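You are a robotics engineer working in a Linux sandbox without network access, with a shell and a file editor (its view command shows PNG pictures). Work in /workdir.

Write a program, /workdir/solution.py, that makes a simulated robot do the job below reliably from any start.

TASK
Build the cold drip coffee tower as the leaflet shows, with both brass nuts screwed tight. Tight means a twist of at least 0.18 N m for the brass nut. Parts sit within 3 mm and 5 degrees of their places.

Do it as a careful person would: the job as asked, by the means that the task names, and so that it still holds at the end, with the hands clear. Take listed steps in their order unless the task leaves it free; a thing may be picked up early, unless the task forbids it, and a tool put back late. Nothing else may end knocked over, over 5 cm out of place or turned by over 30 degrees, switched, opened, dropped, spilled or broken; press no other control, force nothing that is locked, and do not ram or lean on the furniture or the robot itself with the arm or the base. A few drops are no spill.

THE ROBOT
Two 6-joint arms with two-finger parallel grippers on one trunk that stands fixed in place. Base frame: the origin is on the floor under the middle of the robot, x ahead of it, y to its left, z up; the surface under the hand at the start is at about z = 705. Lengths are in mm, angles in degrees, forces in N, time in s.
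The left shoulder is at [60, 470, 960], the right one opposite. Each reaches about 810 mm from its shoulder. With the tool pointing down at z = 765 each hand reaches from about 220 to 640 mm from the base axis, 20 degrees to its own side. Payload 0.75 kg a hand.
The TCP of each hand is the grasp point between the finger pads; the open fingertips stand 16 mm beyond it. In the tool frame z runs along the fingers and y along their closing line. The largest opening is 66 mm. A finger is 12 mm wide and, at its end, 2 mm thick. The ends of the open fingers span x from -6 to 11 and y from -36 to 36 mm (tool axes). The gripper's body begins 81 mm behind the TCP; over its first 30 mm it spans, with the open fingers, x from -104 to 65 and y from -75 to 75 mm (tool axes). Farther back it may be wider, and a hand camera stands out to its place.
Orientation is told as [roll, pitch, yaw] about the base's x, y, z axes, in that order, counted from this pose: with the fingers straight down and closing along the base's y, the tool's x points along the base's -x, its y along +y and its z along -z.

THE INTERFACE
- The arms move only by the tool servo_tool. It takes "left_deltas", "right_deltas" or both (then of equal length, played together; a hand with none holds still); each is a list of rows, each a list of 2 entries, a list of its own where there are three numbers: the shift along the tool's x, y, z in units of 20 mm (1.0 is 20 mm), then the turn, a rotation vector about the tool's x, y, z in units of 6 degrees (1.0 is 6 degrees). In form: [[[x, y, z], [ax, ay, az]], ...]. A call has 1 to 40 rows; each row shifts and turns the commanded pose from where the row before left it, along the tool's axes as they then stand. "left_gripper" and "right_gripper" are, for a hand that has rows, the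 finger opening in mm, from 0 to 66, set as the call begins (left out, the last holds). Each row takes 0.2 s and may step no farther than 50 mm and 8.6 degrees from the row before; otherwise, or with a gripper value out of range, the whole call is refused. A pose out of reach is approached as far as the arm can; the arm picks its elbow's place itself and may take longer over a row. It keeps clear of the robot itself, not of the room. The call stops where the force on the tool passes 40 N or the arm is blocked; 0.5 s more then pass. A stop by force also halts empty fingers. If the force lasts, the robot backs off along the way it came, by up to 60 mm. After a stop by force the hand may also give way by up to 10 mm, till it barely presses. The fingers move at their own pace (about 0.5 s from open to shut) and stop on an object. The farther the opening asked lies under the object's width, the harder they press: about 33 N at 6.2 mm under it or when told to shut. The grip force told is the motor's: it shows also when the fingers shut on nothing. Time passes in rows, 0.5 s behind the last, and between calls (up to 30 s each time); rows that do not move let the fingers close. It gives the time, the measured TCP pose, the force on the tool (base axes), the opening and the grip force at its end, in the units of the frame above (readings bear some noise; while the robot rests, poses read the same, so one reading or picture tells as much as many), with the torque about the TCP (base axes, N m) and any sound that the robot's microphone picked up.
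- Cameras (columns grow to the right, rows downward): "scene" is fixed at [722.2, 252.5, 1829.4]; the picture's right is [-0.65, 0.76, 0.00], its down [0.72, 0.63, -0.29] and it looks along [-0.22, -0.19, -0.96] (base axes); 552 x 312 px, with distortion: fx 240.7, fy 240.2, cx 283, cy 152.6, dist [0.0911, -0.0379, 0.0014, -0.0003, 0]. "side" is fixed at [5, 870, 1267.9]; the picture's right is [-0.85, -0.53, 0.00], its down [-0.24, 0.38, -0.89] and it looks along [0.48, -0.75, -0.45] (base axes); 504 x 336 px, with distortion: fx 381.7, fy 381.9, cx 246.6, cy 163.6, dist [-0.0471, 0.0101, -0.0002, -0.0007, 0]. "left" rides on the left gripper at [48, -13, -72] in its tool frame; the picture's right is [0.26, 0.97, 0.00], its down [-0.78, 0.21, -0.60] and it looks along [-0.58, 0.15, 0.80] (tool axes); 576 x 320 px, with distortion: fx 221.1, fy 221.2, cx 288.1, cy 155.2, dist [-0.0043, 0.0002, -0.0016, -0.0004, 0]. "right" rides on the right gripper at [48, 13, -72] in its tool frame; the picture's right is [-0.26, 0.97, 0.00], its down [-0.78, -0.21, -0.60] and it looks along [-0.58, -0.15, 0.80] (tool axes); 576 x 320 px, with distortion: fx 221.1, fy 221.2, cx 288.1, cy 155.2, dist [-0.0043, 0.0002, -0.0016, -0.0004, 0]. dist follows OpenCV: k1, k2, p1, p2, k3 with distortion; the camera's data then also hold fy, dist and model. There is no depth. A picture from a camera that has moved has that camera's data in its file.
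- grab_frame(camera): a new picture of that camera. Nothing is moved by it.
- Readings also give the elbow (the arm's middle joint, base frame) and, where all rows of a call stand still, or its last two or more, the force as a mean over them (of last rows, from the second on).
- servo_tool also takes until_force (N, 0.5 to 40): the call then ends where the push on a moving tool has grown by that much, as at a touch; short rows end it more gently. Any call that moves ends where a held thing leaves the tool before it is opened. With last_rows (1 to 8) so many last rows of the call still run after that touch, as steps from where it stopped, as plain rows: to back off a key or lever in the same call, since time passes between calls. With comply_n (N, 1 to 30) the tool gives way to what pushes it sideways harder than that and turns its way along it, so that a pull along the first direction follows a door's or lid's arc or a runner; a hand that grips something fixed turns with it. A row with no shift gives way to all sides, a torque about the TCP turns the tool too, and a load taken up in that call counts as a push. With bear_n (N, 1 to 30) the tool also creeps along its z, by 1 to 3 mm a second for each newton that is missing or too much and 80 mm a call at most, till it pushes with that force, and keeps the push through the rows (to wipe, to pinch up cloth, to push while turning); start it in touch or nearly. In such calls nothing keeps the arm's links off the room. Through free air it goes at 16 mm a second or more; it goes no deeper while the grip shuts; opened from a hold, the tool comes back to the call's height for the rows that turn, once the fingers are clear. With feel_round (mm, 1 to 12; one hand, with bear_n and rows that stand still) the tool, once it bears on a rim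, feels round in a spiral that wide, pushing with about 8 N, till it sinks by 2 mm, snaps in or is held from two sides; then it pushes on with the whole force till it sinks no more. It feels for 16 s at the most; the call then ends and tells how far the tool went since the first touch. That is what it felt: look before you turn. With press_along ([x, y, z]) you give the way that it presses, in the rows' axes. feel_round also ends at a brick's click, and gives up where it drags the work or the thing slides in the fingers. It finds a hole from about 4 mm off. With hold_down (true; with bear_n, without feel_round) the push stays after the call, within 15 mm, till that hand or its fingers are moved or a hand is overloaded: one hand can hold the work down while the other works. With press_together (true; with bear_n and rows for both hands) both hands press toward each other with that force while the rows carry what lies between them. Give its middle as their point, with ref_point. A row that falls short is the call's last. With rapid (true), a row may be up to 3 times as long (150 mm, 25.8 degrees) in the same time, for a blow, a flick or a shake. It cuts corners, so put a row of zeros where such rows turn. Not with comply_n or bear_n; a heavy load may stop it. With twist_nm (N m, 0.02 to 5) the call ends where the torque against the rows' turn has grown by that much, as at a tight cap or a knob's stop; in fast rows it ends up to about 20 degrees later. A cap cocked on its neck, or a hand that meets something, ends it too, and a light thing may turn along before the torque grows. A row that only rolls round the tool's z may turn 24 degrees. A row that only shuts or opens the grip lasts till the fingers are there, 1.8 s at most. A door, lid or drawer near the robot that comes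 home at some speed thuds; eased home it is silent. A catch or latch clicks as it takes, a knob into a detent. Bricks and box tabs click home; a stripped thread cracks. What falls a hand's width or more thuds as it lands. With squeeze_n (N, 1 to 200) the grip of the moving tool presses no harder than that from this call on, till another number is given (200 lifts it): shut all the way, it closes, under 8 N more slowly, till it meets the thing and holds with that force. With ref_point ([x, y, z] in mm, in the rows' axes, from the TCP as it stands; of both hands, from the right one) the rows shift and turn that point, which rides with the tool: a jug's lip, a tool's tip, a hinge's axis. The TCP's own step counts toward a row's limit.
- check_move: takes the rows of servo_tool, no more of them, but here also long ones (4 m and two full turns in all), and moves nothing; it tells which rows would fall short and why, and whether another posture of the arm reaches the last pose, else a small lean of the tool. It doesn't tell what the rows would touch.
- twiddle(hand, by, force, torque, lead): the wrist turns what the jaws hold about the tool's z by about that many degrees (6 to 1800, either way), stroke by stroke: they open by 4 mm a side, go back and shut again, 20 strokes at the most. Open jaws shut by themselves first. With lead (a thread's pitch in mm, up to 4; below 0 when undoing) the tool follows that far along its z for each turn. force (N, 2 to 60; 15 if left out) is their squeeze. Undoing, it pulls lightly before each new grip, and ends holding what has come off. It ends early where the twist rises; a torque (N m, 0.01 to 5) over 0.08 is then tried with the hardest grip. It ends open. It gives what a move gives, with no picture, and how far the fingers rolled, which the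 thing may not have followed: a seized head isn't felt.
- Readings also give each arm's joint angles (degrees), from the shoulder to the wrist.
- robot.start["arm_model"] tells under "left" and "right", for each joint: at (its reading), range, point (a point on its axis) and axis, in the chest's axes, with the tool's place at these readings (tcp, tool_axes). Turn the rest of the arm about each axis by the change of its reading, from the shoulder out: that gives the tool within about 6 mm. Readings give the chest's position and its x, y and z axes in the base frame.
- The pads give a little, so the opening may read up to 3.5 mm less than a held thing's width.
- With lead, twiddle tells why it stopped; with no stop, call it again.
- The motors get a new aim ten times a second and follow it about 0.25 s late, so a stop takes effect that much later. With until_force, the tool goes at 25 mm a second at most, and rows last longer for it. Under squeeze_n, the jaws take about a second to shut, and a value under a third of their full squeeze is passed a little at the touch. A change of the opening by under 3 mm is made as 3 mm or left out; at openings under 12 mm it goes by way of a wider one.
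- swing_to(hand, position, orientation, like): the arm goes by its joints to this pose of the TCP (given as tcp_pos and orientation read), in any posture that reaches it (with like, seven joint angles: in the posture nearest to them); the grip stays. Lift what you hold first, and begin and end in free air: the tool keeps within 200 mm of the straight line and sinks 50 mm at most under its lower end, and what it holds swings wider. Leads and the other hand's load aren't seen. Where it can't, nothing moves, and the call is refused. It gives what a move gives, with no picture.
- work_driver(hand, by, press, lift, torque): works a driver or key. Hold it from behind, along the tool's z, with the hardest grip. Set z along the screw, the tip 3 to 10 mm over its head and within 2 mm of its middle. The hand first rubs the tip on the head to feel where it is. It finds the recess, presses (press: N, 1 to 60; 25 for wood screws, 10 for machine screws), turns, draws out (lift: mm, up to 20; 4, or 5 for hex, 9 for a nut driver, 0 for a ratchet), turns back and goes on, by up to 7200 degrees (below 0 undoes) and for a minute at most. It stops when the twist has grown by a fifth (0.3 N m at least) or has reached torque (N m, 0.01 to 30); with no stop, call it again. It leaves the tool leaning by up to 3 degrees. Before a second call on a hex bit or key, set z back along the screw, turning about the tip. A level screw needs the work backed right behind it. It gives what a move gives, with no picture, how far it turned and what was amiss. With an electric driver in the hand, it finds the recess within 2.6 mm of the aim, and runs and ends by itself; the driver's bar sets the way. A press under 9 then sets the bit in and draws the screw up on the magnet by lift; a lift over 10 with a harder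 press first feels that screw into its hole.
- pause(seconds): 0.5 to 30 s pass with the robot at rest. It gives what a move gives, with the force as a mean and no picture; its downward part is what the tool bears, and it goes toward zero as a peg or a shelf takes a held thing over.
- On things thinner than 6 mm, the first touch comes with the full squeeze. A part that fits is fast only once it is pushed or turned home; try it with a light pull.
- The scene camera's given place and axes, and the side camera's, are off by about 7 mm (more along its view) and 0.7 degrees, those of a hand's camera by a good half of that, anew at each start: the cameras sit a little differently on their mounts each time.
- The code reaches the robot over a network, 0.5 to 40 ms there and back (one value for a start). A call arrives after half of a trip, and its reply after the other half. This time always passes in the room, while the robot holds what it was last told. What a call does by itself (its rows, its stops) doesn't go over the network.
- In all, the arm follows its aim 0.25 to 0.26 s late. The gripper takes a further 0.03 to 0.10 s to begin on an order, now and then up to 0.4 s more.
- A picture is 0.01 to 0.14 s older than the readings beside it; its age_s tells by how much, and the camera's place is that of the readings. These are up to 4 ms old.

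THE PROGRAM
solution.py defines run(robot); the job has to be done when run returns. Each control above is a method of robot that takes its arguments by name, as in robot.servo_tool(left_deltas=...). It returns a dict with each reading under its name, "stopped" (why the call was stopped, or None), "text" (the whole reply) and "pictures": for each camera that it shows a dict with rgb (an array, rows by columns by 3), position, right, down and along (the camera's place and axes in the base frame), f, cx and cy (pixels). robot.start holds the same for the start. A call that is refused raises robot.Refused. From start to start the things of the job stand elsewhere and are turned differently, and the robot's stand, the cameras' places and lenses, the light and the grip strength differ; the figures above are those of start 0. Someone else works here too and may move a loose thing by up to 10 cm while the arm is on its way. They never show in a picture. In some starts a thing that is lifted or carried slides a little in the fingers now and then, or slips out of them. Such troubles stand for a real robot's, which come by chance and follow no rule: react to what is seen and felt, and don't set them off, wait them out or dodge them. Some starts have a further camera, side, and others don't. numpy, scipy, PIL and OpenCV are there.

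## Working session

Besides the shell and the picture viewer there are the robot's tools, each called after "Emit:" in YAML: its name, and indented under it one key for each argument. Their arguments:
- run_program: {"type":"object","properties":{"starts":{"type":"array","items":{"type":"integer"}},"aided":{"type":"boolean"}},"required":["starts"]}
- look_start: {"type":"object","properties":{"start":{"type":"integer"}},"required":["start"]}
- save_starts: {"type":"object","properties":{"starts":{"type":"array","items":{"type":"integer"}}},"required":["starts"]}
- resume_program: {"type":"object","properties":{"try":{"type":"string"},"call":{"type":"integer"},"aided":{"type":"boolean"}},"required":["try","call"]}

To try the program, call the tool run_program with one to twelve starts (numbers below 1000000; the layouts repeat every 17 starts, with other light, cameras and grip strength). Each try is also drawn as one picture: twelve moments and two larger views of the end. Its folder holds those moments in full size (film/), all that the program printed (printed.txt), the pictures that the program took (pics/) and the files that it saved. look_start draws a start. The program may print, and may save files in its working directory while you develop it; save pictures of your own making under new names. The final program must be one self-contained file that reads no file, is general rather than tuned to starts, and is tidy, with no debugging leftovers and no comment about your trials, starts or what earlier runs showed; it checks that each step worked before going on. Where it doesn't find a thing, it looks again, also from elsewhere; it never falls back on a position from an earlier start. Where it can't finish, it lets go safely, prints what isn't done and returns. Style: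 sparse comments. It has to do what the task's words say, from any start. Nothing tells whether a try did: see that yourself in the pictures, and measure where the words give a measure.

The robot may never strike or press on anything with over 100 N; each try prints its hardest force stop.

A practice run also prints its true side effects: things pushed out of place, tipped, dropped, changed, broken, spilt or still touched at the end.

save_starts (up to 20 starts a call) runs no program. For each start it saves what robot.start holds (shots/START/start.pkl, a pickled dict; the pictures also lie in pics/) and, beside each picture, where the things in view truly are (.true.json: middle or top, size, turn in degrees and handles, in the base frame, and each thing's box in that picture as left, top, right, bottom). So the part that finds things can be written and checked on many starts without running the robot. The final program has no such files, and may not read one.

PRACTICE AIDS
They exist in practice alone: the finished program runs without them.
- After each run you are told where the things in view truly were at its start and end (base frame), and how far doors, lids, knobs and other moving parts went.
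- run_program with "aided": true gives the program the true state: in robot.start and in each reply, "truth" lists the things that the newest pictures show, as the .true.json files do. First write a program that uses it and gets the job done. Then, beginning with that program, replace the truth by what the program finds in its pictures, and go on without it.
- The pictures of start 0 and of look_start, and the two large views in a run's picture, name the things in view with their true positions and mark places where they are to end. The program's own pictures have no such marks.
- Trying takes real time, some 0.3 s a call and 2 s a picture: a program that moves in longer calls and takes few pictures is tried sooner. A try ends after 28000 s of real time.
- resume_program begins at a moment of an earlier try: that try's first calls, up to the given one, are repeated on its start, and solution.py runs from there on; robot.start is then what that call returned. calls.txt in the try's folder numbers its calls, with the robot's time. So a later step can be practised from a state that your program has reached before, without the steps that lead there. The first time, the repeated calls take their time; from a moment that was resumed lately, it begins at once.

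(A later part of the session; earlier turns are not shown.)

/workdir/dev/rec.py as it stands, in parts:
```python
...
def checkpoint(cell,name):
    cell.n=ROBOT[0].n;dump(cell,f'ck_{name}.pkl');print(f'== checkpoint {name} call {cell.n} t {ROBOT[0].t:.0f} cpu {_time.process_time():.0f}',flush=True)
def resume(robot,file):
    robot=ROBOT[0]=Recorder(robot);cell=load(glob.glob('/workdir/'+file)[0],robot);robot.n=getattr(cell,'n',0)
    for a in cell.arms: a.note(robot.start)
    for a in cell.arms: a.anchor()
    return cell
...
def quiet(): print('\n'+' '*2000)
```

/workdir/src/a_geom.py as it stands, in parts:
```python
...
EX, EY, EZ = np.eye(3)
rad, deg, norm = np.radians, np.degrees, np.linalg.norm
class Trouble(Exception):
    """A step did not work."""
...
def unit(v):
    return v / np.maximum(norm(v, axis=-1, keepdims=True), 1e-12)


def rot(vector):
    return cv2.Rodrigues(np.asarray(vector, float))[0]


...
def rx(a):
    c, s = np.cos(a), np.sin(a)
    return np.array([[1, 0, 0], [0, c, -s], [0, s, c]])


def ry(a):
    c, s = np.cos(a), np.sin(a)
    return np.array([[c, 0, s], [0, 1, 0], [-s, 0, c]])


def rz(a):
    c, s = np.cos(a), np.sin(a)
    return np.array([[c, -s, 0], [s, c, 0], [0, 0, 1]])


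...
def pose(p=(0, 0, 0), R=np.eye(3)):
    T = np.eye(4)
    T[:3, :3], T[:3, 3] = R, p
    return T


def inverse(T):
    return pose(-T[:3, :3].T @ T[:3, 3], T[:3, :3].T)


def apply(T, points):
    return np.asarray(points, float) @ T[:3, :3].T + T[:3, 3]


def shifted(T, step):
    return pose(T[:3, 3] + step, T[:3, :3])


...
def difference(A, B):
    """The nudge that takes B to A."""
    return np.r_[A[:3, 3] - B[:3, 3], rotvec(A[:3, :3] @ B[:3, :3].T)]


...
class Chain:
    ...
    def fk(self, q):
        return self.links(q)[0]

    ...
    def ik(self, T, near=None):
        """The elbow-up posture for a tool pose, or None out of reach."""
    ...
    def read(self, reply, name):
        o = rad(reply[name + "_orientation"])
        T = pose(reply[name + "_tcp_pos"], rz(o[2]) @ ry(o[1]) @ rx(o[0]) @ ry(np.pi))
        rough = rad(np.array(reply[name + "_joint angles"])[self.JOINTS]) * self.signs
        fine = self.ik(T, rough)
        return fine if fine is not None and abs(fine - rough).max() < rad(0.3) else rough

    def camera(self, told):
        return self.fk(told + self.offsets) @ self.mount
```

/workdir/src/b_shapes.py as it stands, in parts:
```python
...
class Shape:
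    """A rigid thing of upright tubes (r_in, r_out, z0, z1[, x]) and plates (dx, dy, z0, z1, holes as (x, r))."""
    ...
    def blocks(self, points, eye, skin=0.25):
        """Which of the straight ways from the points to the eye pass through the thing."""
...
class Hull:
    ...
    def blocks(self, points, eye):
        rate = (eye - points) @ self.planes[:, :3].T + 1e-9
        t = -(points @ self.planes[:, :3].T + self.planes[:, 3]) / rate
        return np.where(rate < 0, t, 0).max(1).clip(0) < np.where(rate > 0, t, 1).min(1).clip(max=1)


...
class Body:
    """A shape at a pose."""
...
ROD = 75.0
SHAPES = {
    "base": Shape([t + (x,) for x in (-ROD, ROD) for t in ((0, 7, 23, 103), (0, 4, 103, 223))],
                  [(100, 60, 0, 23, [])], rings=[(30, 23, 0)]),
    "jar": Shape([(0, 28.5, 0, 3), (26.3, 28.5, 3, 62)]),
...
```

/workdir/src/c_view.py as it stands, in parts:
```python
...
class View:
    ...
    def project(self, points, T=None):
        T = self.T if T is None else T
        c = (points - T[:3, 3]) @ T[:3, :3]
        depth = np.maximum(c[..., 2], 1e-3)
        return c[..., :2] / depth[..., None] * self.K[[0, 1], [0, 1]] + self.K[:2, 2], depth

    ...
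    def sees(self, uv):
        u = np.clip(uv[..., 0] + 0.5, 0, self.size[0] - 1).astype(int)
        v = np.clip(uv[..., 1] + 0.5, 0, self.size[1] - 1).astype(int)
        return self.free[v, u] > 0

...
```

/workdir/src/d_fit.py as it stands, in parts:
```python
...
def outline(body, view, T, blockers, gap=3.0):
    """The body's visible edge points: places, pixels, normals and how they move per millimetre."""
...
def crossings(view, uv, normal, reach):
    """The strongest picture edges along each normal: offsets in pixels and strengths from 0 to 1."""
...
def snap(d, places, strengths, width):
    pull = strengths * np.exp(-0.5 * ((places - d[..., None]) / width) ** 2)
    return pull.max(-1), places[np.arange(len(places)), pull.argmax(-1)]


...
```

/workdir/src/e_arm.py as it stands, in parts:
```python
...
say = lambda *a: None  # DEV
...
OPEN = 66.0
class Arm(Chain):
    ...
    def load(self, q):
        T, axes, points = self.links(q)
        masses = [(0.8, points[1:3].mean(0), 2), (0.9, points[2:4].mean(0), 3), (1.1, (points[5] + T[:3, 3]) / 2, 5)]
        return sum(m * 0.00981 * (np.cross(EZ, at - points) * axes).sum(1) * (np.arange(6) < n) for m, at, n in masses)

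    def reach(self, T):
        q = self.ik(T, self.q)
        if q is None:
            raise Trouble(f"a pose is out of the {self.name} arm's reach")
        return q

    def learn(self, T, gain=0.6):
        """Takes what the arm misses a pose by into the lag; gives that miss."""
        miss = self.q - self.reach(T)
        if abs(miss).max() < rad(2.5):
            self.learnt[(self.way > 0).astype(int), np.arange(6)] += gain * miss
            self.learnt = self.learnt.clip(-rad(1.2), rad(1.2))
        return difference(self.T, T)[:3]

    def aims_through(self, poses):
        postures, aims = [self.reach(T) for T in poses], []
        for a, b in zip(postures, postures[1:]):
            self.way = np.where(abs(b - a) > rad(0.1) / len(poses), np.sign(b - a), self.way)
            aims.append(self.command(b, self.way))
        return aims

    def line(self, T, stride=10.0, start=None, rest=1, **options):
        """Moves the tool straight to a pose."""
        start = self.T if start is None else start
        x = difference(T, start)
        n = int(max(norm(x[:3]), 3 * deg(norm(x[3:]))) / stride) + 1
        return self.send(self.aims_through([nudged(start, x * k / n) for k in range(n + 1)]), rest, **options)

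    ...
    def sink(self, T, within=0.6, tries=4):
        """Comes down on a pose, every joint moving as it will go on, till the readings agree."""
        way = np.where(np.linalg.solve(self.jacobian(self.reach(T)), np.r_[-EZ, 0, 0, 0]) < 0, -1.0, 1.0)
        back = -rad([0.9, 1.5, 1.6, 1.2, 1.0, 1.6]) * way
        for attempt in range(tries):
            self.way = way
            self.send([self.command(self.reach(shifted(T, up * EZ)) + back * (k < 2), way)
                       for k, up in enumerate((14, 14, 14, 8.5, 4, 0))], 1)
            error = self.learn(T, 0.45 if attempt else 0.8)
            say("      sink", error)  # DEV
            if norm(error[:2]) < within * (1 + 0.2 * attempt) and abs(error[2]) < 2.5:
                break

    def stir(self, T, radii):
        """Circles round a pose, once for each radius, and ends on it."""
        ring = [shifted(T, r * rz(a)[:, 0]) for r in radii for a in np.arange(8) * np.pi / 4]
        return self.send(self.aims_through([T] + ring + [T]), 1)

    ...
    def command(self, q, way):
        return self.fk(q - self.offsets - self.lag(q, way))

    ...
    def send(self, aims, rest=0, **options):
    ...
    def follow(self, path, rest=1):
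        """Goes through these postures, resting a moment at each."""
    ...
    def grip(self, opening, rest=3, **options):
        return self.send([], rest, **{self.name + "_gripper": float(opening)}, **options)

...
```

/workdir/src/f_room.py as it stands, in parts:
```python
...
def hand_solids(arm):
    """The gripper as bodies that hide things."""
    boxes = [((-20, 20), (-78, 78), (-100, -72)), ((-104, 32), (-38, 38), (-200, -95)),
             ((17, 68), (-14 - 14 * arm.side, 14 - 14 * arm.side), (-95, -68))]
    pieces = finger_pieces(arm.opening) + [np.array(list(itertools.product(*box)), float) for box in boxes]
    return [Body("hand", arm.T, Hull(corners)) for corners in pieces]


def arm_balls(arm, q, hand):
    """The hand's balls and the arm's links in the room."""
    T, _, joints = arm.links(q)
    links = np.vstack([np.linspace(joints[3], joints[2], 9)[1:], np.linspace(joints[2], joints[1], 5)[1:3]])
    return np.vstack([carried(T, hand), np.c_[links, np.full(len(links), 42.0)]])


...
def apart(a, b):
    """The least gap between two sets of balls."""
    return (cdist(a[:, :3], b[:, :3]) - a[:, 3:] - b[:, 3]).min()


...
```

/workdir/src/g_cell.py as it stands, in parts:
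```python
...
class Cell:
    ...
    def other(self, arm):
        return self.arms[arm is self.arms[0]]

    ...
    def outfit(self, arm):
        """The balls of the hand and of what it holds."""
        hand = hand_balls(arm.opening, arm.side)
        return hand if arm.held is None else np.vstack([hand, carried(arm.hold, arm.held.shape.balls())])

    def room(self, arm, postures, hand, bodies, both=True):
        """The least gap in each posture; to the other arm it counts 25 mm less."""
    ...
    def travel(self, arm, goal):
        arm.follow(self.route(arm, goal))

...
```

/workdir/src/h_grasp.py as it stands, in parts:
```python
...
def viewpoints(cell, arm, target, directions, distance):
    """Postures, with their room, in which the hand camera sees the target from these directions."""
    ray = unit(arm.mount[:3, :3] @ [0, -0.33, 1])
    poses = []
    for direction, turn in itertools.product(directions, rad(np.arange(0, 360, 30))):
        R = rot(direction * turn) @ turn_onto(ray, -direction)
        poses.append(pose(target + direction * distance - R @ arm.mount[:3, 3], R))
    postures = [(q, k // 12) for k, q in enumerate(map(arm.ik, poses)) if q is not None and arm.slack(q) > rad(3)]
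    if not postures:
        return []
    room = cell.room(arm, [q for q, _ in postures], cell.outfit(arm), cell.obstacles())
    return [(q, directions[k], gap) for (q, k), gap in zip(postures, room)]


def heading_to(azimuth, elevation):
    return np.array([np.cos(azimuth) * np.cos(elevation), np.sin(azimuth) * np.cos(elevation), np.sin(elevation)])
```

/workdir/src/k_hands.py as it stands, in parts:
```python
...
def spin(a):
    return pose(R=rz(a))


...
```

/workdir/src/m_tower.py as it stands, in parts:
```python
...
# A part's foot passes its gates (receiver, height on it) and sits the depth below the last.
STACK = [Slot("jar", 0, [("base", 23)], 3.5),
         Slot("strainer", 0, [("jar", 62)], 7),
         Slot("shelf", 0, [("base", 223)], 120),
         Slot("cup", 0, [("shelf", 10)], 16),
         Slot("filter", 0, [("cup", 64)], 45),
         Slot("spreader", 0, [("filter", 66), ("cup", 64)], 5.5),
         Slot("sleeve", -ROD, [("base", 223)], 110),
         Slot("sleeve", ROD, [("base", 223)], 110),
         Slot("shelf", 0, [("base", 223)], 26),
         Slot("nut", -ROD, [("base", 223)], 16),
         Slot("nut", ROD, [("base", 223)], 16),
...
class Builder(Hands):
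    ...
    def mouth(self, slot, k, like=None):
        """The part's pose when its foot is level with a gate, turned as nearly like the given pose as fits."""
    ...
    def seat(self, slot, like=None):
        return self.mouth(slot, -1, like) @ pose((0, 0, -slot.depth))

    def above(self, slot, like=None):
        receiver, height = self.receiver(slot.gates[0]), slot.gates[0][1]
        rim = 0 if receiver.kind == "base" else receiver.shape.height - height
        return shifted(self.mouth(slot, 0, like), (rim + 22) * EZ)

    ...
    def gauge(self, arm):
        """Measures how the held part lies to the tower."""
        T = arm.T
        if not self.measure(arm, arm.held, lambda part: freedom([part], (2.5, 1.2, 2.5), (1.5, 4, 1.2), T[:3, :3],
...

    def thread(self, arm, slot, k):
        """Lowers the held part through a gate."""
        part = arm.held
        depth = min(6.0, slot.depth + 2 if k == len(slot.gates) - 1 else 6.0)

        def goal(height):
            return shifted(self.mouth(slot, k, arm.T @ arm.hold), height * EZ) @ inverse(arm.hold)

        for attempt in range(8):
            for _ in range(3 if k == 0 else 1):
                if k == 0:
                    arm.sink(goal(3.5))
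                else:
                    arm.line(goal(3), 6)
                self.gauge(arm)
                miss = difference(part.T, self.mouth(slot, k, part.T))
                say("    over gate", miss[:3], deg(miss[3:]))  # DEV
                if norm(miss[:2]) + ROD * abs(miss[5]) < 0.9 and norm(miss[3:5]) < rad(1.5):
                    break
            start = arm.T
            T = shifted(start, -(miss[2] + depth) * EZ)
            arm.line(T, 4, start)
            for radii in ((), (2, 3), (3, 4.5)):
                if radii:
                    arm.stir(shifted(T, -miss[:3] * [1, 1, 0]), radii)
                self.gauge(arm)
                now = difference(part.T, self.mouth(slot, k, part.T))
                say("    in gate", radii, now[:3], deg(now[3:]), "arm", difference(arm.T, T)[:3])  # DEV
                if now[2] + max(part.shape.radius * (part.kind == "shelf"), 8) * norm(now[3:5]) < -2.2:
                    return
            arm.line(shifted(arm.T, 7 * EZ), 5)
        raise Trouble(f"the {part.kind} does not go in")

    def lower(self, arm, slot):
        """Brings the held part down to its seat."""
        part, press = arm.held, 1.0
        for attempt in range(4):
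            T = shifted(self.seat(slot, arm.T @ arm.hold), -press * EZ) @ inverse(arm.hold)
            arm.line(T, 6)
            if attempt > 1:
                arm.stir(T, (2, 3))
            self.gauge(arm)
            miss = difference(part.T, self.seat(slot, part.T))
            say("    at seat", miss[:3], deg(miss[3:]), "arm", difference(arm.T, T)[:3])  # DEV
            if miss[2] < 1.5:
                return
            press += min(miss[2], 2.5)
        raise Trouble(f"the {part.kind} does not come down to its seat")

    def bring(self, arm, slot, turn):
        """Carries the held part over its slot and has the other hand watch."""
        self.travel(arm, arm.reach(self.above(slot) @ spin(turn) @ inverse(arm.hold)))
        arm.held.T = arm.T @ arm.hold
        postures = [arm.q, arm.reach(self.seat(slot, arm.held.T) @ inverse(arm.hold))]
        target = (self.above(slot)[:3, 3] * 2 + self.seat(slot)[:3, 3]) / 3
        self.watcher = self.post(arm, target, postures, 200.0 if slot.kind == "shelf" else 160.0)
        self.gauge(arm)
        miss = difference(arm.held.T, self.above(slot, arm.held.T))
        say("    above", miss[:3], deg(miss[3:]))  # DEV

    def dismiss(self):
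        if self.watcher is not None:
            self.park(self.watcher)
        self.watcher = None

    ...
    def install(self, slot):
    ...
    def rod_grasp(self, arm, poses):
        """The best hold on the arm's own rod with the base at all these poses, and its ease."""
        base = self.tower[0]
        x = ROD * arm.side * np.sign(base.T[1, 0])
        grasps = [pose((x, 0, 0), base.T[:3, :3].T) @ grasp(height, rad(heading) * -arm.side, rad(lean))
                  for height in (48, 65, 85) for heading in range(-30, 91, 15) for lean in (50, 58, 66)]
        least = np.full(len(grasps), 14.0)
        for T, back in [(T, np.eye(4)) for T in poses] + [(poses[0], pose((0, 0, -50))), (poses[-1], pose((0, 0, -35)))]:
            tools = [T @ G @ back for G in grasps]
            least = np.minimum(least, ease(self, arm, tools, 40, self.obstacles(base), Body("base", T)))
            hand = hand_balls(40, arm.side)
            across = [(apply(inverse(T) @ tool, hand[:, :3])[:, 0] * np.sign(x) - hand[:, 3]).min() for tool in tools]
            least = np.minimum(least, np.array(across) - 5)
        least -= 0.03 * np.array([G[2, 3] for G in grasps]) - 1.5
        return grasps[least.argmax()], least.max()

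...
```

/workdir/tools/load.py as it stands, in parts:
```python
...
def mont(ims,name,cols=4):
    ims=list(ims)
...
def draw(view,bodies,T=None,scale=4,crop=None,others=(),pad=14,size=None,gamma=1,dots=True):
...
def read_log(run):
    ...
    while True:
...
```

Emit:
resume_program:
  try: "012_start0"
  call: 71

```text
start 0: the program ran to its end; ended at 360 s after 148 calls; force stops 0; side effects: none; picture: runs/019_start0/film.png
truly, at the start (base frame, mm): amber jar middle [630.0, 236.0, 745.0], turned -84.0 degrees; jar strainer middle [486.0, 442.0, 719.0], turned 34.0 degrees; grounds cup middle [365.0, 391.0, 746.0], turned 162.0 degrees; stemmed filter middle [335.0, 285.0, 747.0], turned -166.0 degrees; drip spreader middle [513.0, 351.0, 721.0], turned 73.0 degrees; water tank middle [642.0, 139.0, 742.0], turned 143.0 degrees; needle valve middle [348.0, -260.0, 764.0], turned -88.0 degrees; tank lid middle [329.0, -336.0, 721.0], turned 145.0 degrees; tower shelf middle [594.0, -335.0, 719.0], turned -93.0 degrees; brass sleeve middle [433.0, -248.0, 756.0], turned -88.0 degrees; tower shelf middle [513.0, -330.0, 719.0], turned -88.0 degrees; brass sleeve middle [436.0, -363.0, 756.0], turned -88.0 degrees; brass nut middle [611.0, -189.0, 713.0], turned -128.0 degrees; brass nut middle [392.0, -417.0, 722.0], turned 147.0 degrees; glassware board middle [497.0, 305.0, 709.0], turned -90.0 degrees; drip tower base middle [522.0, -10.0, 817.0], turned -90.0 degrees
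truly, at the end (base frame, mm): amber jar middle [345.0, -11.0, 757.0], turned -75.0 degrees; jar strainer middle [344.0, -12.0, 789.0], turned 109.0 degrees; grounds cup middle [365.0, 391.0, 746.0], turned 162.0 degrees; stemmed filter middle [335.0, 285.0, 747.0], turned -167.0 degrees; drip spreader middle [513.0, 351.0, 721.0], turned 73.0 degrees; water tank middle [642.0, 139.0, 742.0], turned 143.0 degrees; needle valve middle [348.0, -260.0, 764.0], turned -88.0 degrees; tank lid middle [329.0, -336.0, 721.0], turned 145.0 degrees; tower shelf middle [594.0, -335.0, 719.0], turned -93.0 degrees; brass sleeve middle [433.0, -248.0, 756.0], turned -88.0 degrees; tower shelf middle [344.0, -11.0, 815.0], turned -90.0 degrees; brass sleeve middle [436.0, -363.0, 756.0], turned -88.0 degrees; brass nut middle [611.0, -189.0, 713.0], turned -128.0 degrees; brass nut middle [392.0, -417.0, 722.0], turned 147.0 degrees; drip tower base middle [344.0, -11.0, 817.0], turned -90.0 degrees; glassware board middle [497.0, 305.0, 709.0], turned -90.0 degrees
truly, parts that move: coffee mill crank turns from 0 (shut) to 360 (open) degrees: 0 at the start, 0 to 0 on the way, 0 at the end
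nk [-0.    0.57 -0.69]
    measured 0.77 0.69 520 [0.05 0.08 0.12]
    over gate [-1.15  1.43  2.77] [ 0.02 -0.43 -0.33]
    measured 0.77 0.7 509 [0.05 0.08 0.12]
    in gate () [-1.4   1.28 -5.08] [ 0.11 -0.26 -0.72] arm [ 0.5  -0.12  0.96]
    measured 0.72 0.64 389 [0.06 0.08 0.14]
    at seat [-1.26  0.48  1.09] [ 0.08  0.47 -0.3 ] arm [-1.    1.32  1.81]
    measured 0.74 0.61 400 [0.08 0.15 0.23]
    placed True [-0.13 -0.16  0.43] [1.32 0.25 0.42]
== checkpoint 2 call 219 t 360 cpu 22
```

```bash
cd /workdir; cut -c1-150 runs/019_start0/printed.txt | head -120
```

```text
  site [353.23 -15.35 705.  ] from [523.95 -15.35 705.  ]
  rods [(np.float64(13.8), array([-79.97,  -0.09,  56.08]), array([ 0.77,  0.01, -0.64])), (np.float64(13.8), array([79.97,  0.09, 56.08]), array([-0.
    base 0.71 [ 0.18 -1.04  0.14] [0.05 0.07 0.05]
    opening 13.9
    opening 13.9
    dragged None [348.17 -14.57 705.  ]
    base 0.72 [-0.78  0.01  0.56] [-0.05  0.05 -0.82]
== checkpoint base call 96 t 159 cpu 1
  jar plan 14.35 left (array([-0.7 , -2.61, 55.09]), np.float64(35.00000000000002))
    refit jar [ 0.2   0.66 -1.45] 0.67 178
    at grasp [ 0.28 -1.37  0.24]
    opening 56.5
    measured 0.72 0.77 310 [0.11 0.07 0.06]
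    above [-0.81  1.12 -5.69] [ 0.71  0.34 -0.  ]
      sink [ 0.52 -0.22 -0.33]
    measured 0.73 0.77 317 [0.11 0.06 0.06]
    over gate [ 0.62 -0.34  3.31] [ 0.09  0.26 -0.  ]
    measured 0.72 0.76 283 [0.14 0.08 0.06]
    in gate () [ 0.74 -0.61 -3.25] [-0.03  0.19 -0.  ] arm [ 0.58 -0.12  2.13]
    measured 0.72 0.76 282 [0.14 0.08 0.06]
    at seat [ 0.64 -0.63  0.11] [ 0.03  0.15 -0.  ] arm [ 0.79 -0.61  1.22]
    measured 0.71 0.74 353 [0.16 0.1  0.08]
    placed True [ 0.77 -0.49  0.07] [ 0.07 -0.   -0.  ]
== checkpoint 0 call 122 t 201 cpu 5
  strainer plan 11.95 left (array([ 0.7 ,  2.61, 24.09]), np.float64(35.00000000000002))
    refit strainer [ 0.86  1.21 -2.12] 0.77 216
    at grasp [-1.54  0.43 -0.08]
    opening 57.2
    measured 0.72 0.68 398 [0.14 0.08 0.08]
    above [-3.63 -1.08 -4.14] [ 0.33  2.07 -0.01]
      sink [ 0.99 -1.52 -0.04]
      sink [-0.45 -0.89  0.55]
      sink [0.02 0.58 0.03]
    measured 0.73 0.68 393 [0.15 0.08 0.08]
    over gate [0.37 0.79 3.36] [-0.24 -0.11  0.  ]
    measured 0.75 0.77 339 [0.14 0.08 0.08]
    in gate () [ 0.28  0.38 -6.27] [-0.03  0.04 -0.  ] arm [ 0.05 -0.01 -0.27]
    measured 0.66 0.78 348 [0.14 0.08 0.08]
    at seat [ 0.87 -2.54  2.76] [-0.54  1.24  0.  ] arm [ 2.07 -3.11  3.7 ]
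    measured 0.71 0.77 335 [0.15 0.08 0.07]
    at seat [-0.11 -1.59  1.08] [0.04 1.34 0.  ] arm [-0.13 -0.88  4.12]
    measured 0.71 0.76 400 [0.13 0.06 0.1 ]
    placed True [-1.13  0.02  0.01] [ 0.13 -0.07 -0.  ]
== checkpoint 1 call 155 t 252 cpu 7
  shelf plan 8.59 right (array([-31.39,   0.  ,  18.38]), np.float64(9.999999999999975))
    refit shelf [ 0.37  0.19 -0.05] 0.76 239
    at grasp [-0.16  0.14  0.1 ]
    opening 53.0
    measured 0.75 0.71 438 [0.05 0.07 0.14]
    above [ 2.97  3.73 -2.49] [ 0.02 -0.21 -0.58]
      sink [-0.2  -0.67 -3.82]
      sink [-0.21 -0.55 -2.8 ]
      sink [-0.67  0.33 -1.25]
    measured 0.75 0.71 522 [0.05 0.08 0.12]
    over gate [-0.28  1.32  2.62] [-0.19 -0.85 -0.02]
      sink [-0.52 -0.26  3.81]
      sink [ 1.19 -0.   -1.09]
      sink [ 0.52  0.8  -5.1 ]
      sink [ 0.37 -1.09  1.01]
    measured 0.76 0.64 523 [0.05 0.08 0.13]
    over gate [-0.36 -0.85  4.05] [-0.81  1.12 -0.36]
      sink [0.63 0.38 1.98]
      sink [-0.78 -0.52 -2.03]
      sink [-0.97 -0.52 -0.84]
      sink [-0.08 -0.53  0.65]
    measured 0.76 0.72 526 [0.05 0.07 0.12]
    over gate [ 0.03 -0.74  4.87] [ 0.12 -1.41 -0.07]
    measured 0.75 0.71 514 [0.05 0.07 0.11]
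    in gate () [ 0.3   0.34 -3.77] [-0.28 -1.43 -0.24] arm [0.25 1.67 2.43]
    measured 0.77 0.71 515 [0.05 0.07 0.11]
    in gate (2, 3) [-0.19  0.53 -3.1 ] [-0.72 -1.54 -0.82] arm [-0.93  2.17  3.13]
    measured 0.76 0.72 514 [0.05 0.07 0.11]
    in gate (3, 4.5) [ 0.27  0.66 -3.99] [-0.38 -1.66 -0.49] arm [-0.92  2.38  2.33]
      sink [ 0.48 -1.11  0.2 ]
      sink [-0.18  0.17 -0.14]
    measured 0.78 0.68 512 [0.06 0.09 0.13]
    over gate [-0.69  0.4   1.67] [-0.01  2.7  -0.11]
      sink [-1.86  2.   -0.93]
      sink [ 1.58 -0.54  1.71]
      sink [ 0.27 -0.92 -0.25]
      sink [ 1.17 -0.31  1.08]
    measured 0.75 0.71 526 [0.05 0.07 0.12]
    over gate [ 2.99 -1.23  6.1 ] [ 0.06 -2.5   0.27]
      sink [-0.    0.57 -0.69]
    measured 0.77 0.69 520 [0.05 0.08 0.12]
    over gate [-1.15  1.43  2.77] [ 0.02 -0.43 -0.33]
    measured 0.77 0.7 509 [0.05 0.08 0.12]
    in gate () [-1.4   1.28 -5.08] [ 0.11 -0.26 -0.72] arm [ 0.5  -0.12  0.96]
    measured 0.72 0.64 389 [0.06 0.08 0.14]
    at seat [-1.26  0.48  1.09] [ 0.08  0.47 -0.3 ] arm [-1.    1.32  1.81]
    measured 0.74 0.61 400 [0.08 0.15 0.23]
    placed True [-0.13 -0.16  0.43] [1.32 0.25 0.42]
== checkpoint 2 call 219 t 360 cpu 22

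                                                                                                                                                      
```

View /workdir/runs/019_start0/film.png

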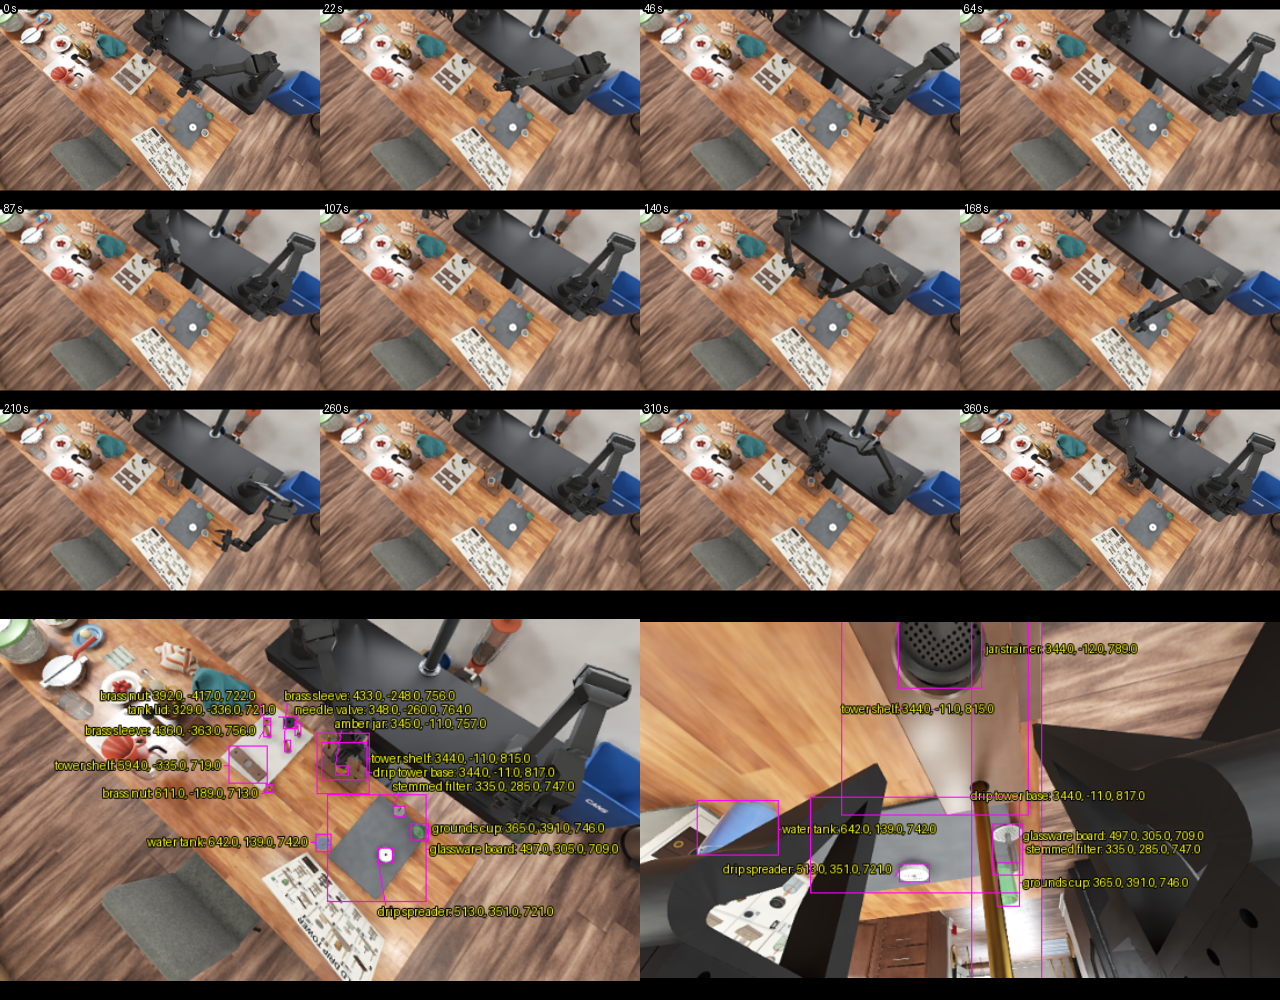

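```bash
cd /workdir; cat >> tools/load.py <<'E'
def kept(run,k): return load(glob.glob(f'/workdir/runs/{run}*/kept{k:03d}.pkl')[0])
def show_kept(run,ks,name,scale=1.5,cols=2,crop=None):
    ims=[]
    for k in ks:
        n,V,B,O=kept(run,k)
        for v in V:
            im=draw(v,B,v.fitted,scale,crop,O,gamma=.8);cv2.putText(im,f'{k} call {n} {v.chain.name}',(5,18),0,.6,(255,255,0),2);ims.append(im)
    mont(ims,name,cols)
E
rm -f v/*.png; python - <<'E'
exec(open('tools/load.py').read())
show_kept('019',[4,9,16],'v/a.png')
E
```

```text
(no output)
```

View /workdir/v/a.png

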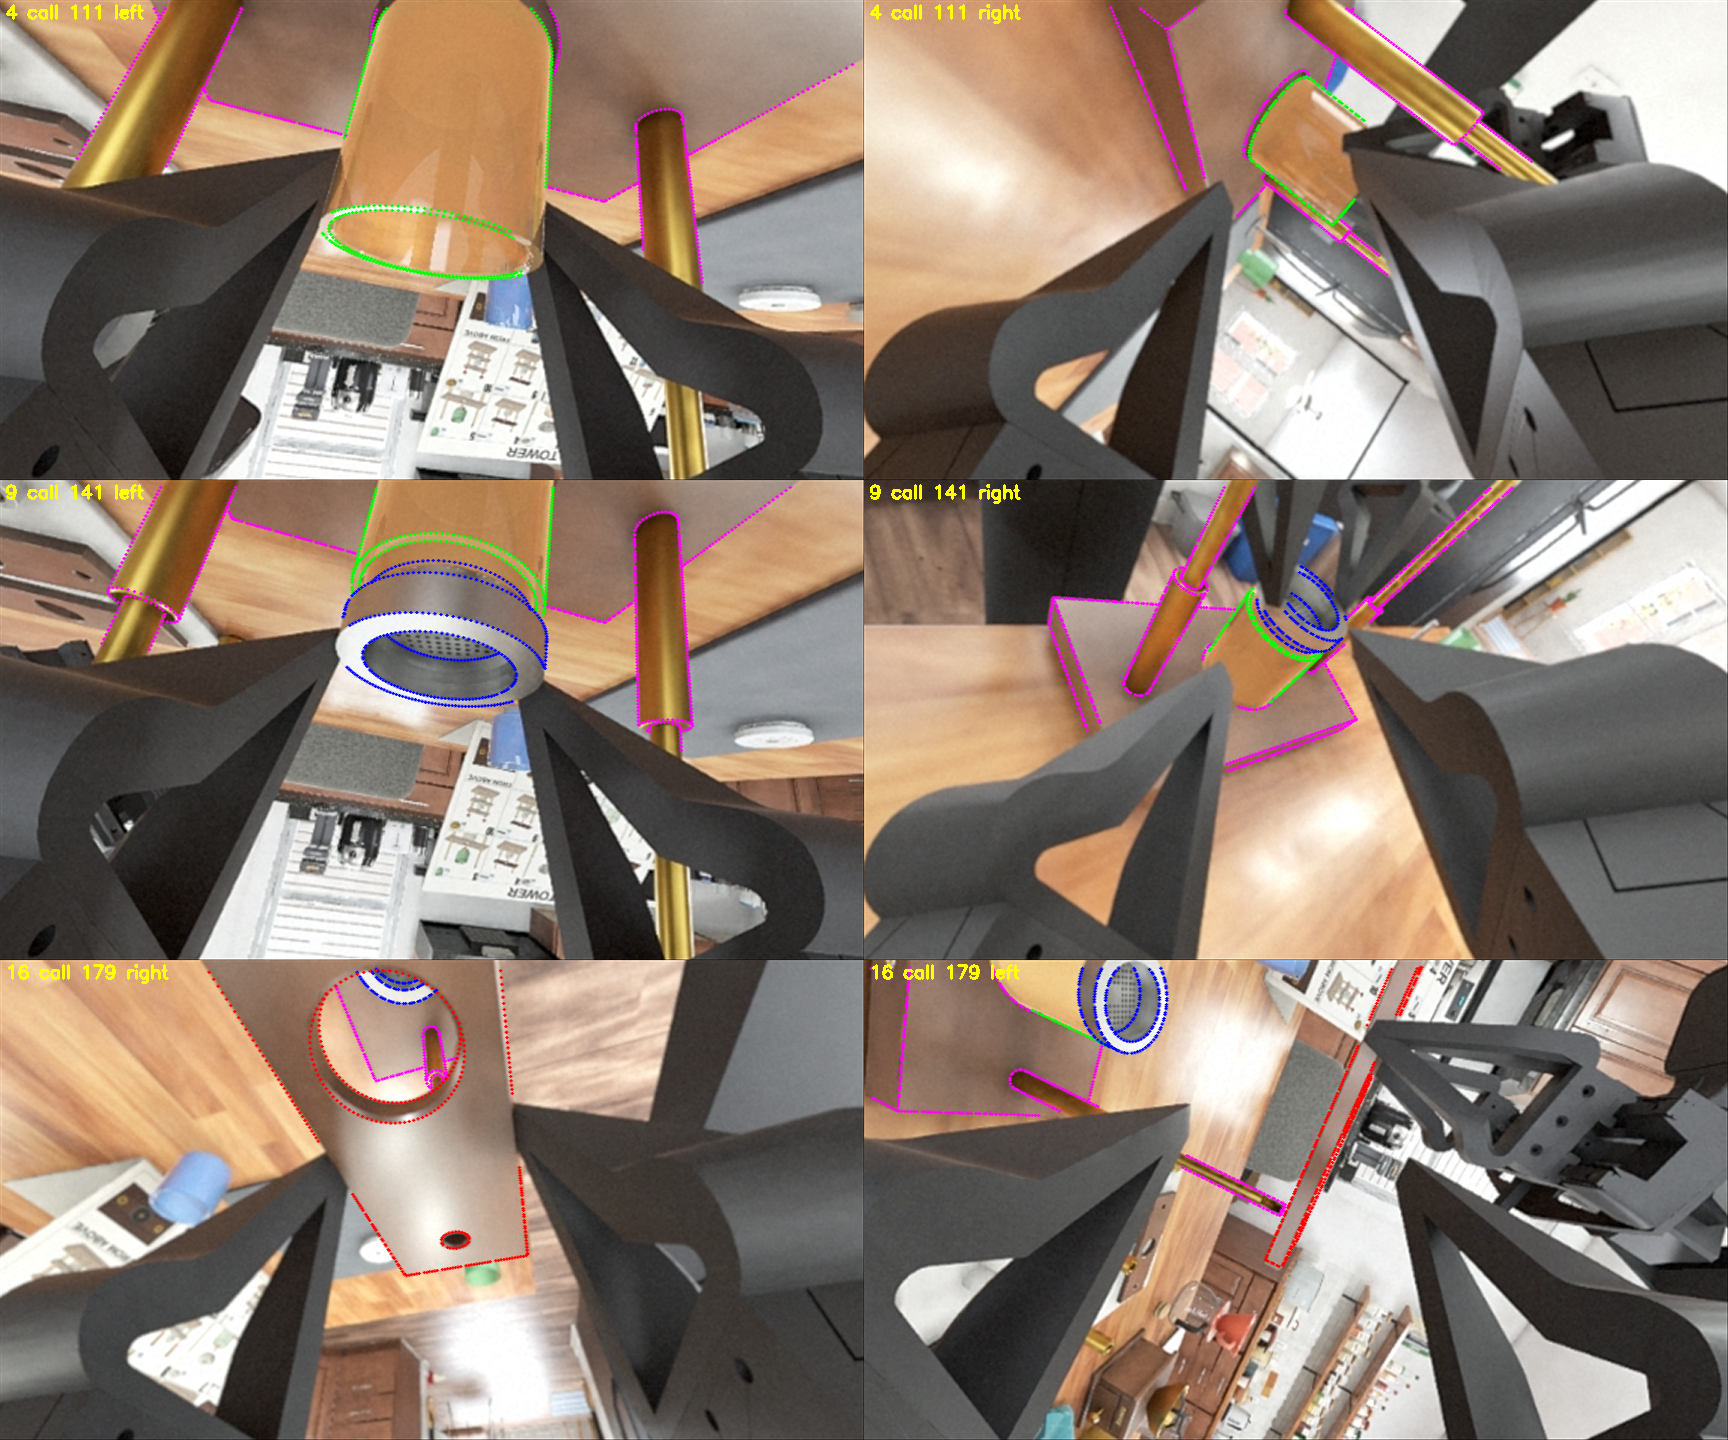

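```bash
cd /workdir; cat > /tmp/t.py <<'E'
exec(open('tools/load.py').read())
import glob
K=[kept('019',k) for k in range(1,len(glob.glob('runs/019*/kept*'))+1)]
def sq(z): 
    c=[(-100,-60,z),(100,-60,z),(100,60,z),(-100,60,z)];return Shape(wires=list(zip(c,c[1:]+c[:1])))
G={'bottom':(0,sq),'top':(23,sq),'recess':(23,lambda z:Shape(rings=[(30,z,0)])),'rodfoot':(23,lambda z:Shape(rings=[(7,z,-75),(7,z,75)])),'shoulder':(103,lambda z:Shape(rings=[(7,z,-75),(7,z,75)])),'tip':(223,lambda z:Shape(rings=[(3.7,z,-75),(3.7,z,75)]))}
small=Shape([t+(x,) for x in(-75,75) for t in((0,6,20,99),(0,3,99,219))],[(99,59,4,20,[])])
for name,(z0,mk) in G.items():
    Z=np.arange(-4,4.1,.5);S=np.zeros(len(Z));N=0
    for n,V,B,O in K:
        for v in V:
            for i,dz in enumerate(Z):
                p,uv,nm,sl=outline(Body('x',B[0].T,mk(z0+dz)),v,v.fitted,[Body('b',B[0].T,small)]+B[1:]+O+v.hidden,2.)
                if len(uv)>3:
                    pl,st=crossings(v,uv,nm,3);S[i]+=snap(np.zeros(len(uv)),pl,st,.7)[0].sum()
    print(name,z0+Z[S.argmax()],np.round(S/S.max(),2),int(S.max()))
E
python /tmp/t.py
```

```text
bottom -1.5 [0.63 0.68 0.74 0.83 0.96 1.   0.95 0.95 0.94 0.85 0.73 0.67 0.76 0.89 0.75 0.61 0.57] 268
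top 23.0 [0.19 0.23 0.27 0.33 0.39 0.45 0.58 0.83 1.   0.8  0.55 0.42 0.34 0.32 0.3  0.29 0.27] 4539
recess 23.0 [0.   0.   0.62 0.56 0.55 0.63 0.76 0.91 1.   1.   0.91 0.8  0.73 0.67 0.65 0.64 0.62] 575
rodfoot 23.5 [0.   0.   0.39 0.43 0.48 0.54 0.6  0.71 0.87 1.   0.97 0.78 0.66 0.62 0.63 0.65 0.66] 559
shoulder 103.0 [0.47 0.5  0.53 0.54 0.53 0.56 0.68 0.77 1.   0.83 0.79 0.69 0.6  0.51 0.48 0.45 0.46] 380
tip 222.0 [0.6  0.64 0.67 0.7  0.8  0.99 1.   0.96 0.93 0.89 0.67 0.53 0.57 0.46 0.25 0.29 0.39] 39
```

```bash
cd /workdir; cat >> tools/load.py <<'E'
def lag_data(run):
    S,L=read_log(run);cell=load('ck/cell0.pkl');out=[];aim={};hist={}
    for n,(name,k,r) in enumerate(L):
        if isinstance(r,str):continue
        for a in cell.arms:
            h=a.name
            if name=='swing_to' and k['hand']==h:
                o=rad(k['orientation']);aim[h]=pose(k['position'],rz(o[2])@ry(o[1])@rx(o[0])@ry(np.pi));hist[h]=[]
            if name=='servo_tool' and h+'_deltas' in k and h in aim:
                qs=[]
                for s,t in k[h+'_deltas']:
                    aim[h]=aim[h]@pose(np.array(s)*20,rot(rad(np.array(t)*6)));qs.append(a.ik(aim[h]))
                if any(q is None for q in qs): continue
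                q=a.read(r,h);out.append(dict(n=n,arm=h,q=q,cmd=np.array(qs),aim=aim[h],T=a.fk(q),load=a.load(q),r=r))
    return out
E
python - <<'E'
exec(open('tools/load.py').read())
D=lag_data('019');last={}
for d in D:
    if d['arm']=='right' and 160<d['n']+72<200:
        c=d['cmd'];print(d['n']+72,len(c),'lag',deg(d['q']-c[-1]),'way',deg(c[-1]-c[max(0,len(c)-5)]),'q',deg(d['q'][1:3]))
print(D[-1]['load'])
E
```

```text
161 6 lag [-0.24  0.47  0.79 -0.24  0.35 -0.4 ] way [ 1.19  4.   -0.94  0.34 -3.19  0.83] q [42.16 89.72]
162 4 lag [-0.21  0.3   1.14 -0.16 -0.12 -0.38] way [ 0.36  1.29 -0.44  0.1  -0.89  0.27] q [43.84 89.62]
163 8 lag [-0.09  0.51  0.64 -0.17 -0.32  0.19] way [0. 0. 0. 0. 0. 0.] q [44.05 89.12]
164 7 lag [-0.19  1.63  0.97 -0.05 -0.14 -0.3 ] way [ 0.   -2.71 -1.14 -0.54  2.7   0.8 ] q [38.07 89.27]
165 23 lag [-0.21  0.13  1.92  0.03 -0.25 -0.18] way [ 1.04  6.59 -0.98 -0.14 -4.17  0.73] q [39.68 48.03]
169 7 lag [ 0.37  0.81  0.05 -0.34  0.31  0.56] way [ 0.    0.03  2.61  0.04 -2.64 -0.22] q [38.98 53.03]
170 7 lag [ 0.22  0.86  0.35  0.09  0.14 -0.02] way [ 0.    0.03  2.61  0.04 -2.64 -0.22] q [38.73 53.35]
171 7 lag [ 0.4   0.92  0.18 -0.2   0.23  0.19] way [ 0.    0.03  2.61  0.04 -2.64 -0.22] q [38.73 53.05]
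174 7 lag [0.29 0.45 0.2  0.08 0.36 0.03] way [-0.    0.03  2.62  0.04 -2.64 -0.26] q [38.36 52.84]
175 7 lag [ 0.27  0.8  -0.1  -0.19  0.44  0.53] way [ 0.    0.03  2.62  0.04 -2.64 -0.26] q [39.03 52.53]
176 7 lag [ 0.3   0.8   0.79 -0.09 -0.67  0.09] way [ 0.    0.03  2.62  0.04 -2.64 -0.26] q [38.91 53.55]
177 7 lag [ 0.26  0.61  0.37 -0.25  0.14  0.35] way [ 0.    0.03  2.62  0.04 -2.64 -0.26] q [38.65 52.81]
180 7 lag [ 0.19  0.9  -0.41 -0.    0.67  0.11] way [ 0.    0.08  2.53  0.04 -2.6  -0.23] q [37.82 54.02]
181 7 lag [ 0.25  0.78  0.25 -0.03  0.25  0.46] way [ 0.    0.08  2.53  0.04 -2.6  -0.23] q [37.51 55.32]
182 7 lag [ 0.32  0.63  0.47 -0.13  0.16  0.3 ] way [ 0.    0.08  2.53  0.04 -2.6  -0.23] q [37.39 55.31]
183 7 lag [ 0.31  0.59  0.31 -0.28  0.31  0.41] way [ 0.    0.08  2.53  0.04 -2.6  -0.23] q [37.45 54.93]
186 4 lag [ 0.32  0.48  0.2  -0.04 -0.08  0.52] way [-0.    0.13  1.16  0.03 -1.29 -0.11] q [37.43 56.65]
189 18 lag [ 0.03  0.58  0.81 -0.08  0.17  0.11] way [ 0.44  2.26 -2.34 -0.38  0.97  0.7 ] q [37.69 55.99]
192 18 lag [-0.06  0.44  1.25  0.21 -0.34 -0.54] way [ 0.4   2.62 -2.99 -0.38  1.25  0.69] q [37.56 56.43]
195 3 lag [-0.25  2.15  0.94  0.16  0.35 -0.4 ] way [ 0.   -0.05 -0.58 -0.01  0.63  0.05] q [37.41 54.98]
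196 7 lag [-0.37  0.39  0.72 -0.05  0.02  0.16] way [-0.    0.08  2.53  0.06 -2.6  -0.3 ] q [37.55 54.98]
197 7 lag [-0.18  0.32  0.86 -0.45 -0.2   0.33] way [ 0.    0.08  2.53  0.06 -2.6  -0.3 ] q [37.71 54.74]
[ 0.    2.23  4.48  0.02 -0.03  0.  ]
```

```bash
cd /workdir; cat > tools/ed.py <<'E'
import re
def sub(f,*pairs):
    f='/workdir/'+f;s=open(f).read()
    for a,b in zip(pairs[::2],pairs[1::2]):
        assert s.count(a)==1,(f,s.count(a),a[:70]);s=s.replace(a,b)
    open(f,'w').write(s)
def put(f,name,new,indent=4):
    "replace def/method by name"
    f='/workdir/'+f;s=open(f).read();p=' '*indent
    m=re.search(rf'^{p}def {name}\(.*?(?=^ {{0,{indent}}}\S|\Z)',s,re.S|re.M);assert m,name
    old=m.group(0);tail=old[len(old.rstrip('\n')):]
    s=s[:m.start()]+(new.strip('\n')+tail if new.strip() else '')+s[m.end():]
    open(f,'w').write(s)
E
python - <<'E'
import sys;sys.path.insert(0,'tools')
from ed import *
sub('src/b_shapes.py','((0, 7, 23, 103), (0, 4, 103, 223))','((0, 7, 25, 105), (0, 4, 105, 223))','[(100, 60, 0, 23, [])], rings=[(30, 23, 0)]','[(100, 60, 0, 25, [])], rings=[(30, 25, 0)]')
sub('src/m_tower.py','[("base", 23)], 3.5','[("base", 25)], 4','223)], 120','223)], 118','-ROD, [("base", 223)], 110','-ROD, [("base", 223)], 108',' ROD, [("base", 223)], 110',' ROD, [("base", 223)], 108','223)], 26','223)], 24','-ROD, [("base", 223)], 16','-ROD, [("base", 223)], 14',' ROD, [("base", 223)], 16',' ROD, [("base", 223)], 14',
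 'least -= 0.03 * np.array([G[2, 3] for G in grasps]) - 1.5','least -= np.array([0.03 * G[2, 3] + abs(G[0, 2]) - 2 for G in grasps])')
put('src/e_arm.py','learn','''
    def learn(self, T, gain=0.6):
        """Takes what the arm misses a pose by into the lag, little of the restless height; gives that miss."""
        error = difference(self.T, T)[:3]
        miss = self.q - self.reach(shifted(T, 0.4 * error[2] * EZ))
        if abs(miss).max() < rad(2.5):
            self.learnt[(self.way > 0).astype(int), np.arange(6)] += gain * miss
            self.learnt = self.learnt.clip(-rad(1.2), rad(1.2))
        return error
''')
put('src/e_arm.py','aims_through','''
    def aims_through(self, poses, bias=0.0):
        postures, aims = [self.reach(T) for T in poses], []
        for a, b in zip(postures, postures[1:]):
            self.way = np.where(abs(b - a) > rad(0.1) / len(poses), np.sign(b - a), self.way)
            aims.append(self.command(b + bias, self.way))
        return aims

    def advance(self, step, stride=4.0):
        """Shifts the tool on from where it stands, keeping the joints' present lead."""
        T, n = self.T, int(norm(step) / stride) + 1
        bias = self.reach(self.aim) - self.reach(self.command(self.q, self.way))
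        return self.send(self.aims_through([shifted(T, step * k / n) for k in range(n + 1)], bias), 1)
''')
sub('src/e_arm.py','and abs(error[2]) < 2.5:','and abs(error[2]) < 4:')
put('src/m_tower.py','thread','''
    def thread(self, arm, slot, k):
        """Lowers the held part through a gate."""
        part = arm.held
        depth = min(7.0, slot.depth + 2 if k == len(slot.gates) - 1 else 7.0)
        lever = ROD if part.kind == "shelf" else min(part.shape.tubes[0, 1], 12)

        def goal(height):
            return shifted(self.mouth(slot, k, arm.T @ arm.hold), height * EZ) @ inverse(arm.hold)

        def miss():
            self.gauge(arm)
            x = difference(part.T, self.mouth(slot, k, part.T))
            say("    off gate", x[:3], deg(x[3:]))  # DEV
            return x

        for attempt in range(8):
            for again in range(4 if k == 0 else 1):
                if k == 0:
                    arm.sink(goal(6))
                else:
                    arm.line(goal(3), 6)
                x = miss()
                if norm(x[:2]) + ROD * abs(x[5]) < 0.8 + 0.25 * again and norm(x[3:5]) < rad(1.5 + 0.5 * again):
                    break
            arm.advance(-(x[2] + depth) * EZ)
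            for radii in ((2, 3), (3, 4.5), ()):
                x = miss()
                if x[2] + lever * norm(x[3:5]) < -2.2:
                    return
                if radii:
                    say("    stir", radii)  # DEV
                    arm.stir(goal(-depth), radii)
            arm.line(shifted(arm.T, 7 * EZ), 5)
        raise Trouble(f"the {part.kind} does not go in")
''')
put('src/m_tower.py','lower','''
    def lower(self, arm, slot):
        """Brings the held part down to its seat."""
        part = arm.held
        for attempt in range(6):
            x = difference(part.T, self.seat(slot, part.T))
            say("    off seat", x[:3], deg(x[3:]))  # DEV
            if x[2] < 1.5:
                return
            T = shifted(self.seat(slot, part.T), -0.8 * attempt * EZ) @ inverse(arm.hold)
            if attempt > 2:
                arm.stir(T, (2, 3))
            elif x[2] > 12:
                arm.line(T, 6)
            else:
                arm.advance(-(x[2] + 0.5) * EZ)
            self.gauge(arm)
        raise Trouble(f"the {part.kind} does not come down to its seat")
''')
put('src/m_tower.py','bring','''
    def bring(self, arm, slot, turn):
        """Carries the held part over its slot and has the other hand watch."""
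        part = arm.held
        self.travel(arm, arm.reach(self.above(slot) @ spin(turn) @ inverse(arm.hold)))
        part.T = arm.T @ arm.hold
        postures = [arm.q, arm.reach(self.seat(slot, part.T) @ inverse(arm.hold))]
        r = 6 if part.kind == "shelf" else part.shape.tubes[:, 1].max() + 2
        ring = [r * rz(a)[:, 0] + [x, 0, 0] for a in np.arange(6) * 1.05 for x in ((-ROD, ROD) if r == 6 else (0,))]
        points = np.vstack([apply(shifted(T, z * EZ), ring) for T, z in (
            (self.above(slot), 4), (self.above(slot), -20), (self.above(slot), -40), (self.seat(slot), 12),
            (self.above(slot), 0.5 * part.shape.height))])
        self.watcher = self.post(arm, points, postures, 200.0 if slot.kind == "shelf" else 160.0)
        self.gauge(arm)
''')
put('src/k_hands.py','post','''
    def post(self, arm, points, postures, distance=160.0):
        """Sends the other arm to watch these points from the side; gives it, or None if there is no room."""
        watcher, target = self.other(arm), points.mean(0)
        sample = next(v for v in self.views if v.chain is watcher)
        own = unit((arm.camera(arm.told)[:3, 3] - target) * [1, 1, 0])
        directions = [heading_to(a, e) for a in rad(np.arange(0, 360, 20)) for e in rad([14, 28, 45])]
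        screens = [b for b in self.things if b is not arm.held] + hand_solids(arm)
        theirs = np.vstack([arm_balls(arm, q, self.outfit(arm))[::2] for q in postures])
        for distance in (distance, distance + 50):
            posts = []
            clear = [~np.any([b.blocks(points, target + d * distance) for b in screens], axis=0) for d in directions]
            for q, k, gap in viewpoints(self, watcher, target, directions, distance):
                gap = min(gap, apart(arm_balls(watcher, q, self.outfit(watcher))[::2], theirs) - 25) if gap > 5 else gap
                if gap > 5:
                    seen = (clear[k] & sample.sees(sample.project(points, watcher.fk(q) @ watcher.mount)[0])).mean()
                    posts.append((30 * seen + 12 * abs(np.cross(own, directions[k])[2]) + 0.4 * min(gap, 25)
                                  - 10 * abs(directions[k][2] - 0.35) - abs(q[3]) - 0.5 * abs(q[5]), q))
            for _, q in sorted(posts, key=lambda p: -p[0])[:3]:
                try:
                    route = self.route(watcher, q)
                except Trouble:
                    continue
                watcher.grip(OPEN, 1)
                watcher.follow(route, rest=2)
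                return watcher
        return None
''')
sub('src/h_grasp.py','return [(q, directions[k], gap) for','return [(q, k, gap) for','"""Postures, with their room, in which the hand camera sees the target from these directions."""','"""Postures in which the hand camera sees the target, each with its direction\'s number and its room."""')
E
cat > dev/q7.py <<'E'
def run(robot):
    cell=resume(robot,'runs/019*/ck_2.pkl')
    for b in cell.tower[1:]: b.T=shifted(b.T,1.7*EZ)
    try:
        for k in range(3,9):
            cell.install(STACK[k]);checkpoint(cell,str(k))
    except Exception: traceback.print_exc()
    quiet()
E
./mk.sh dev/rec.py dev/q7.py
```

```text
(no output)
```

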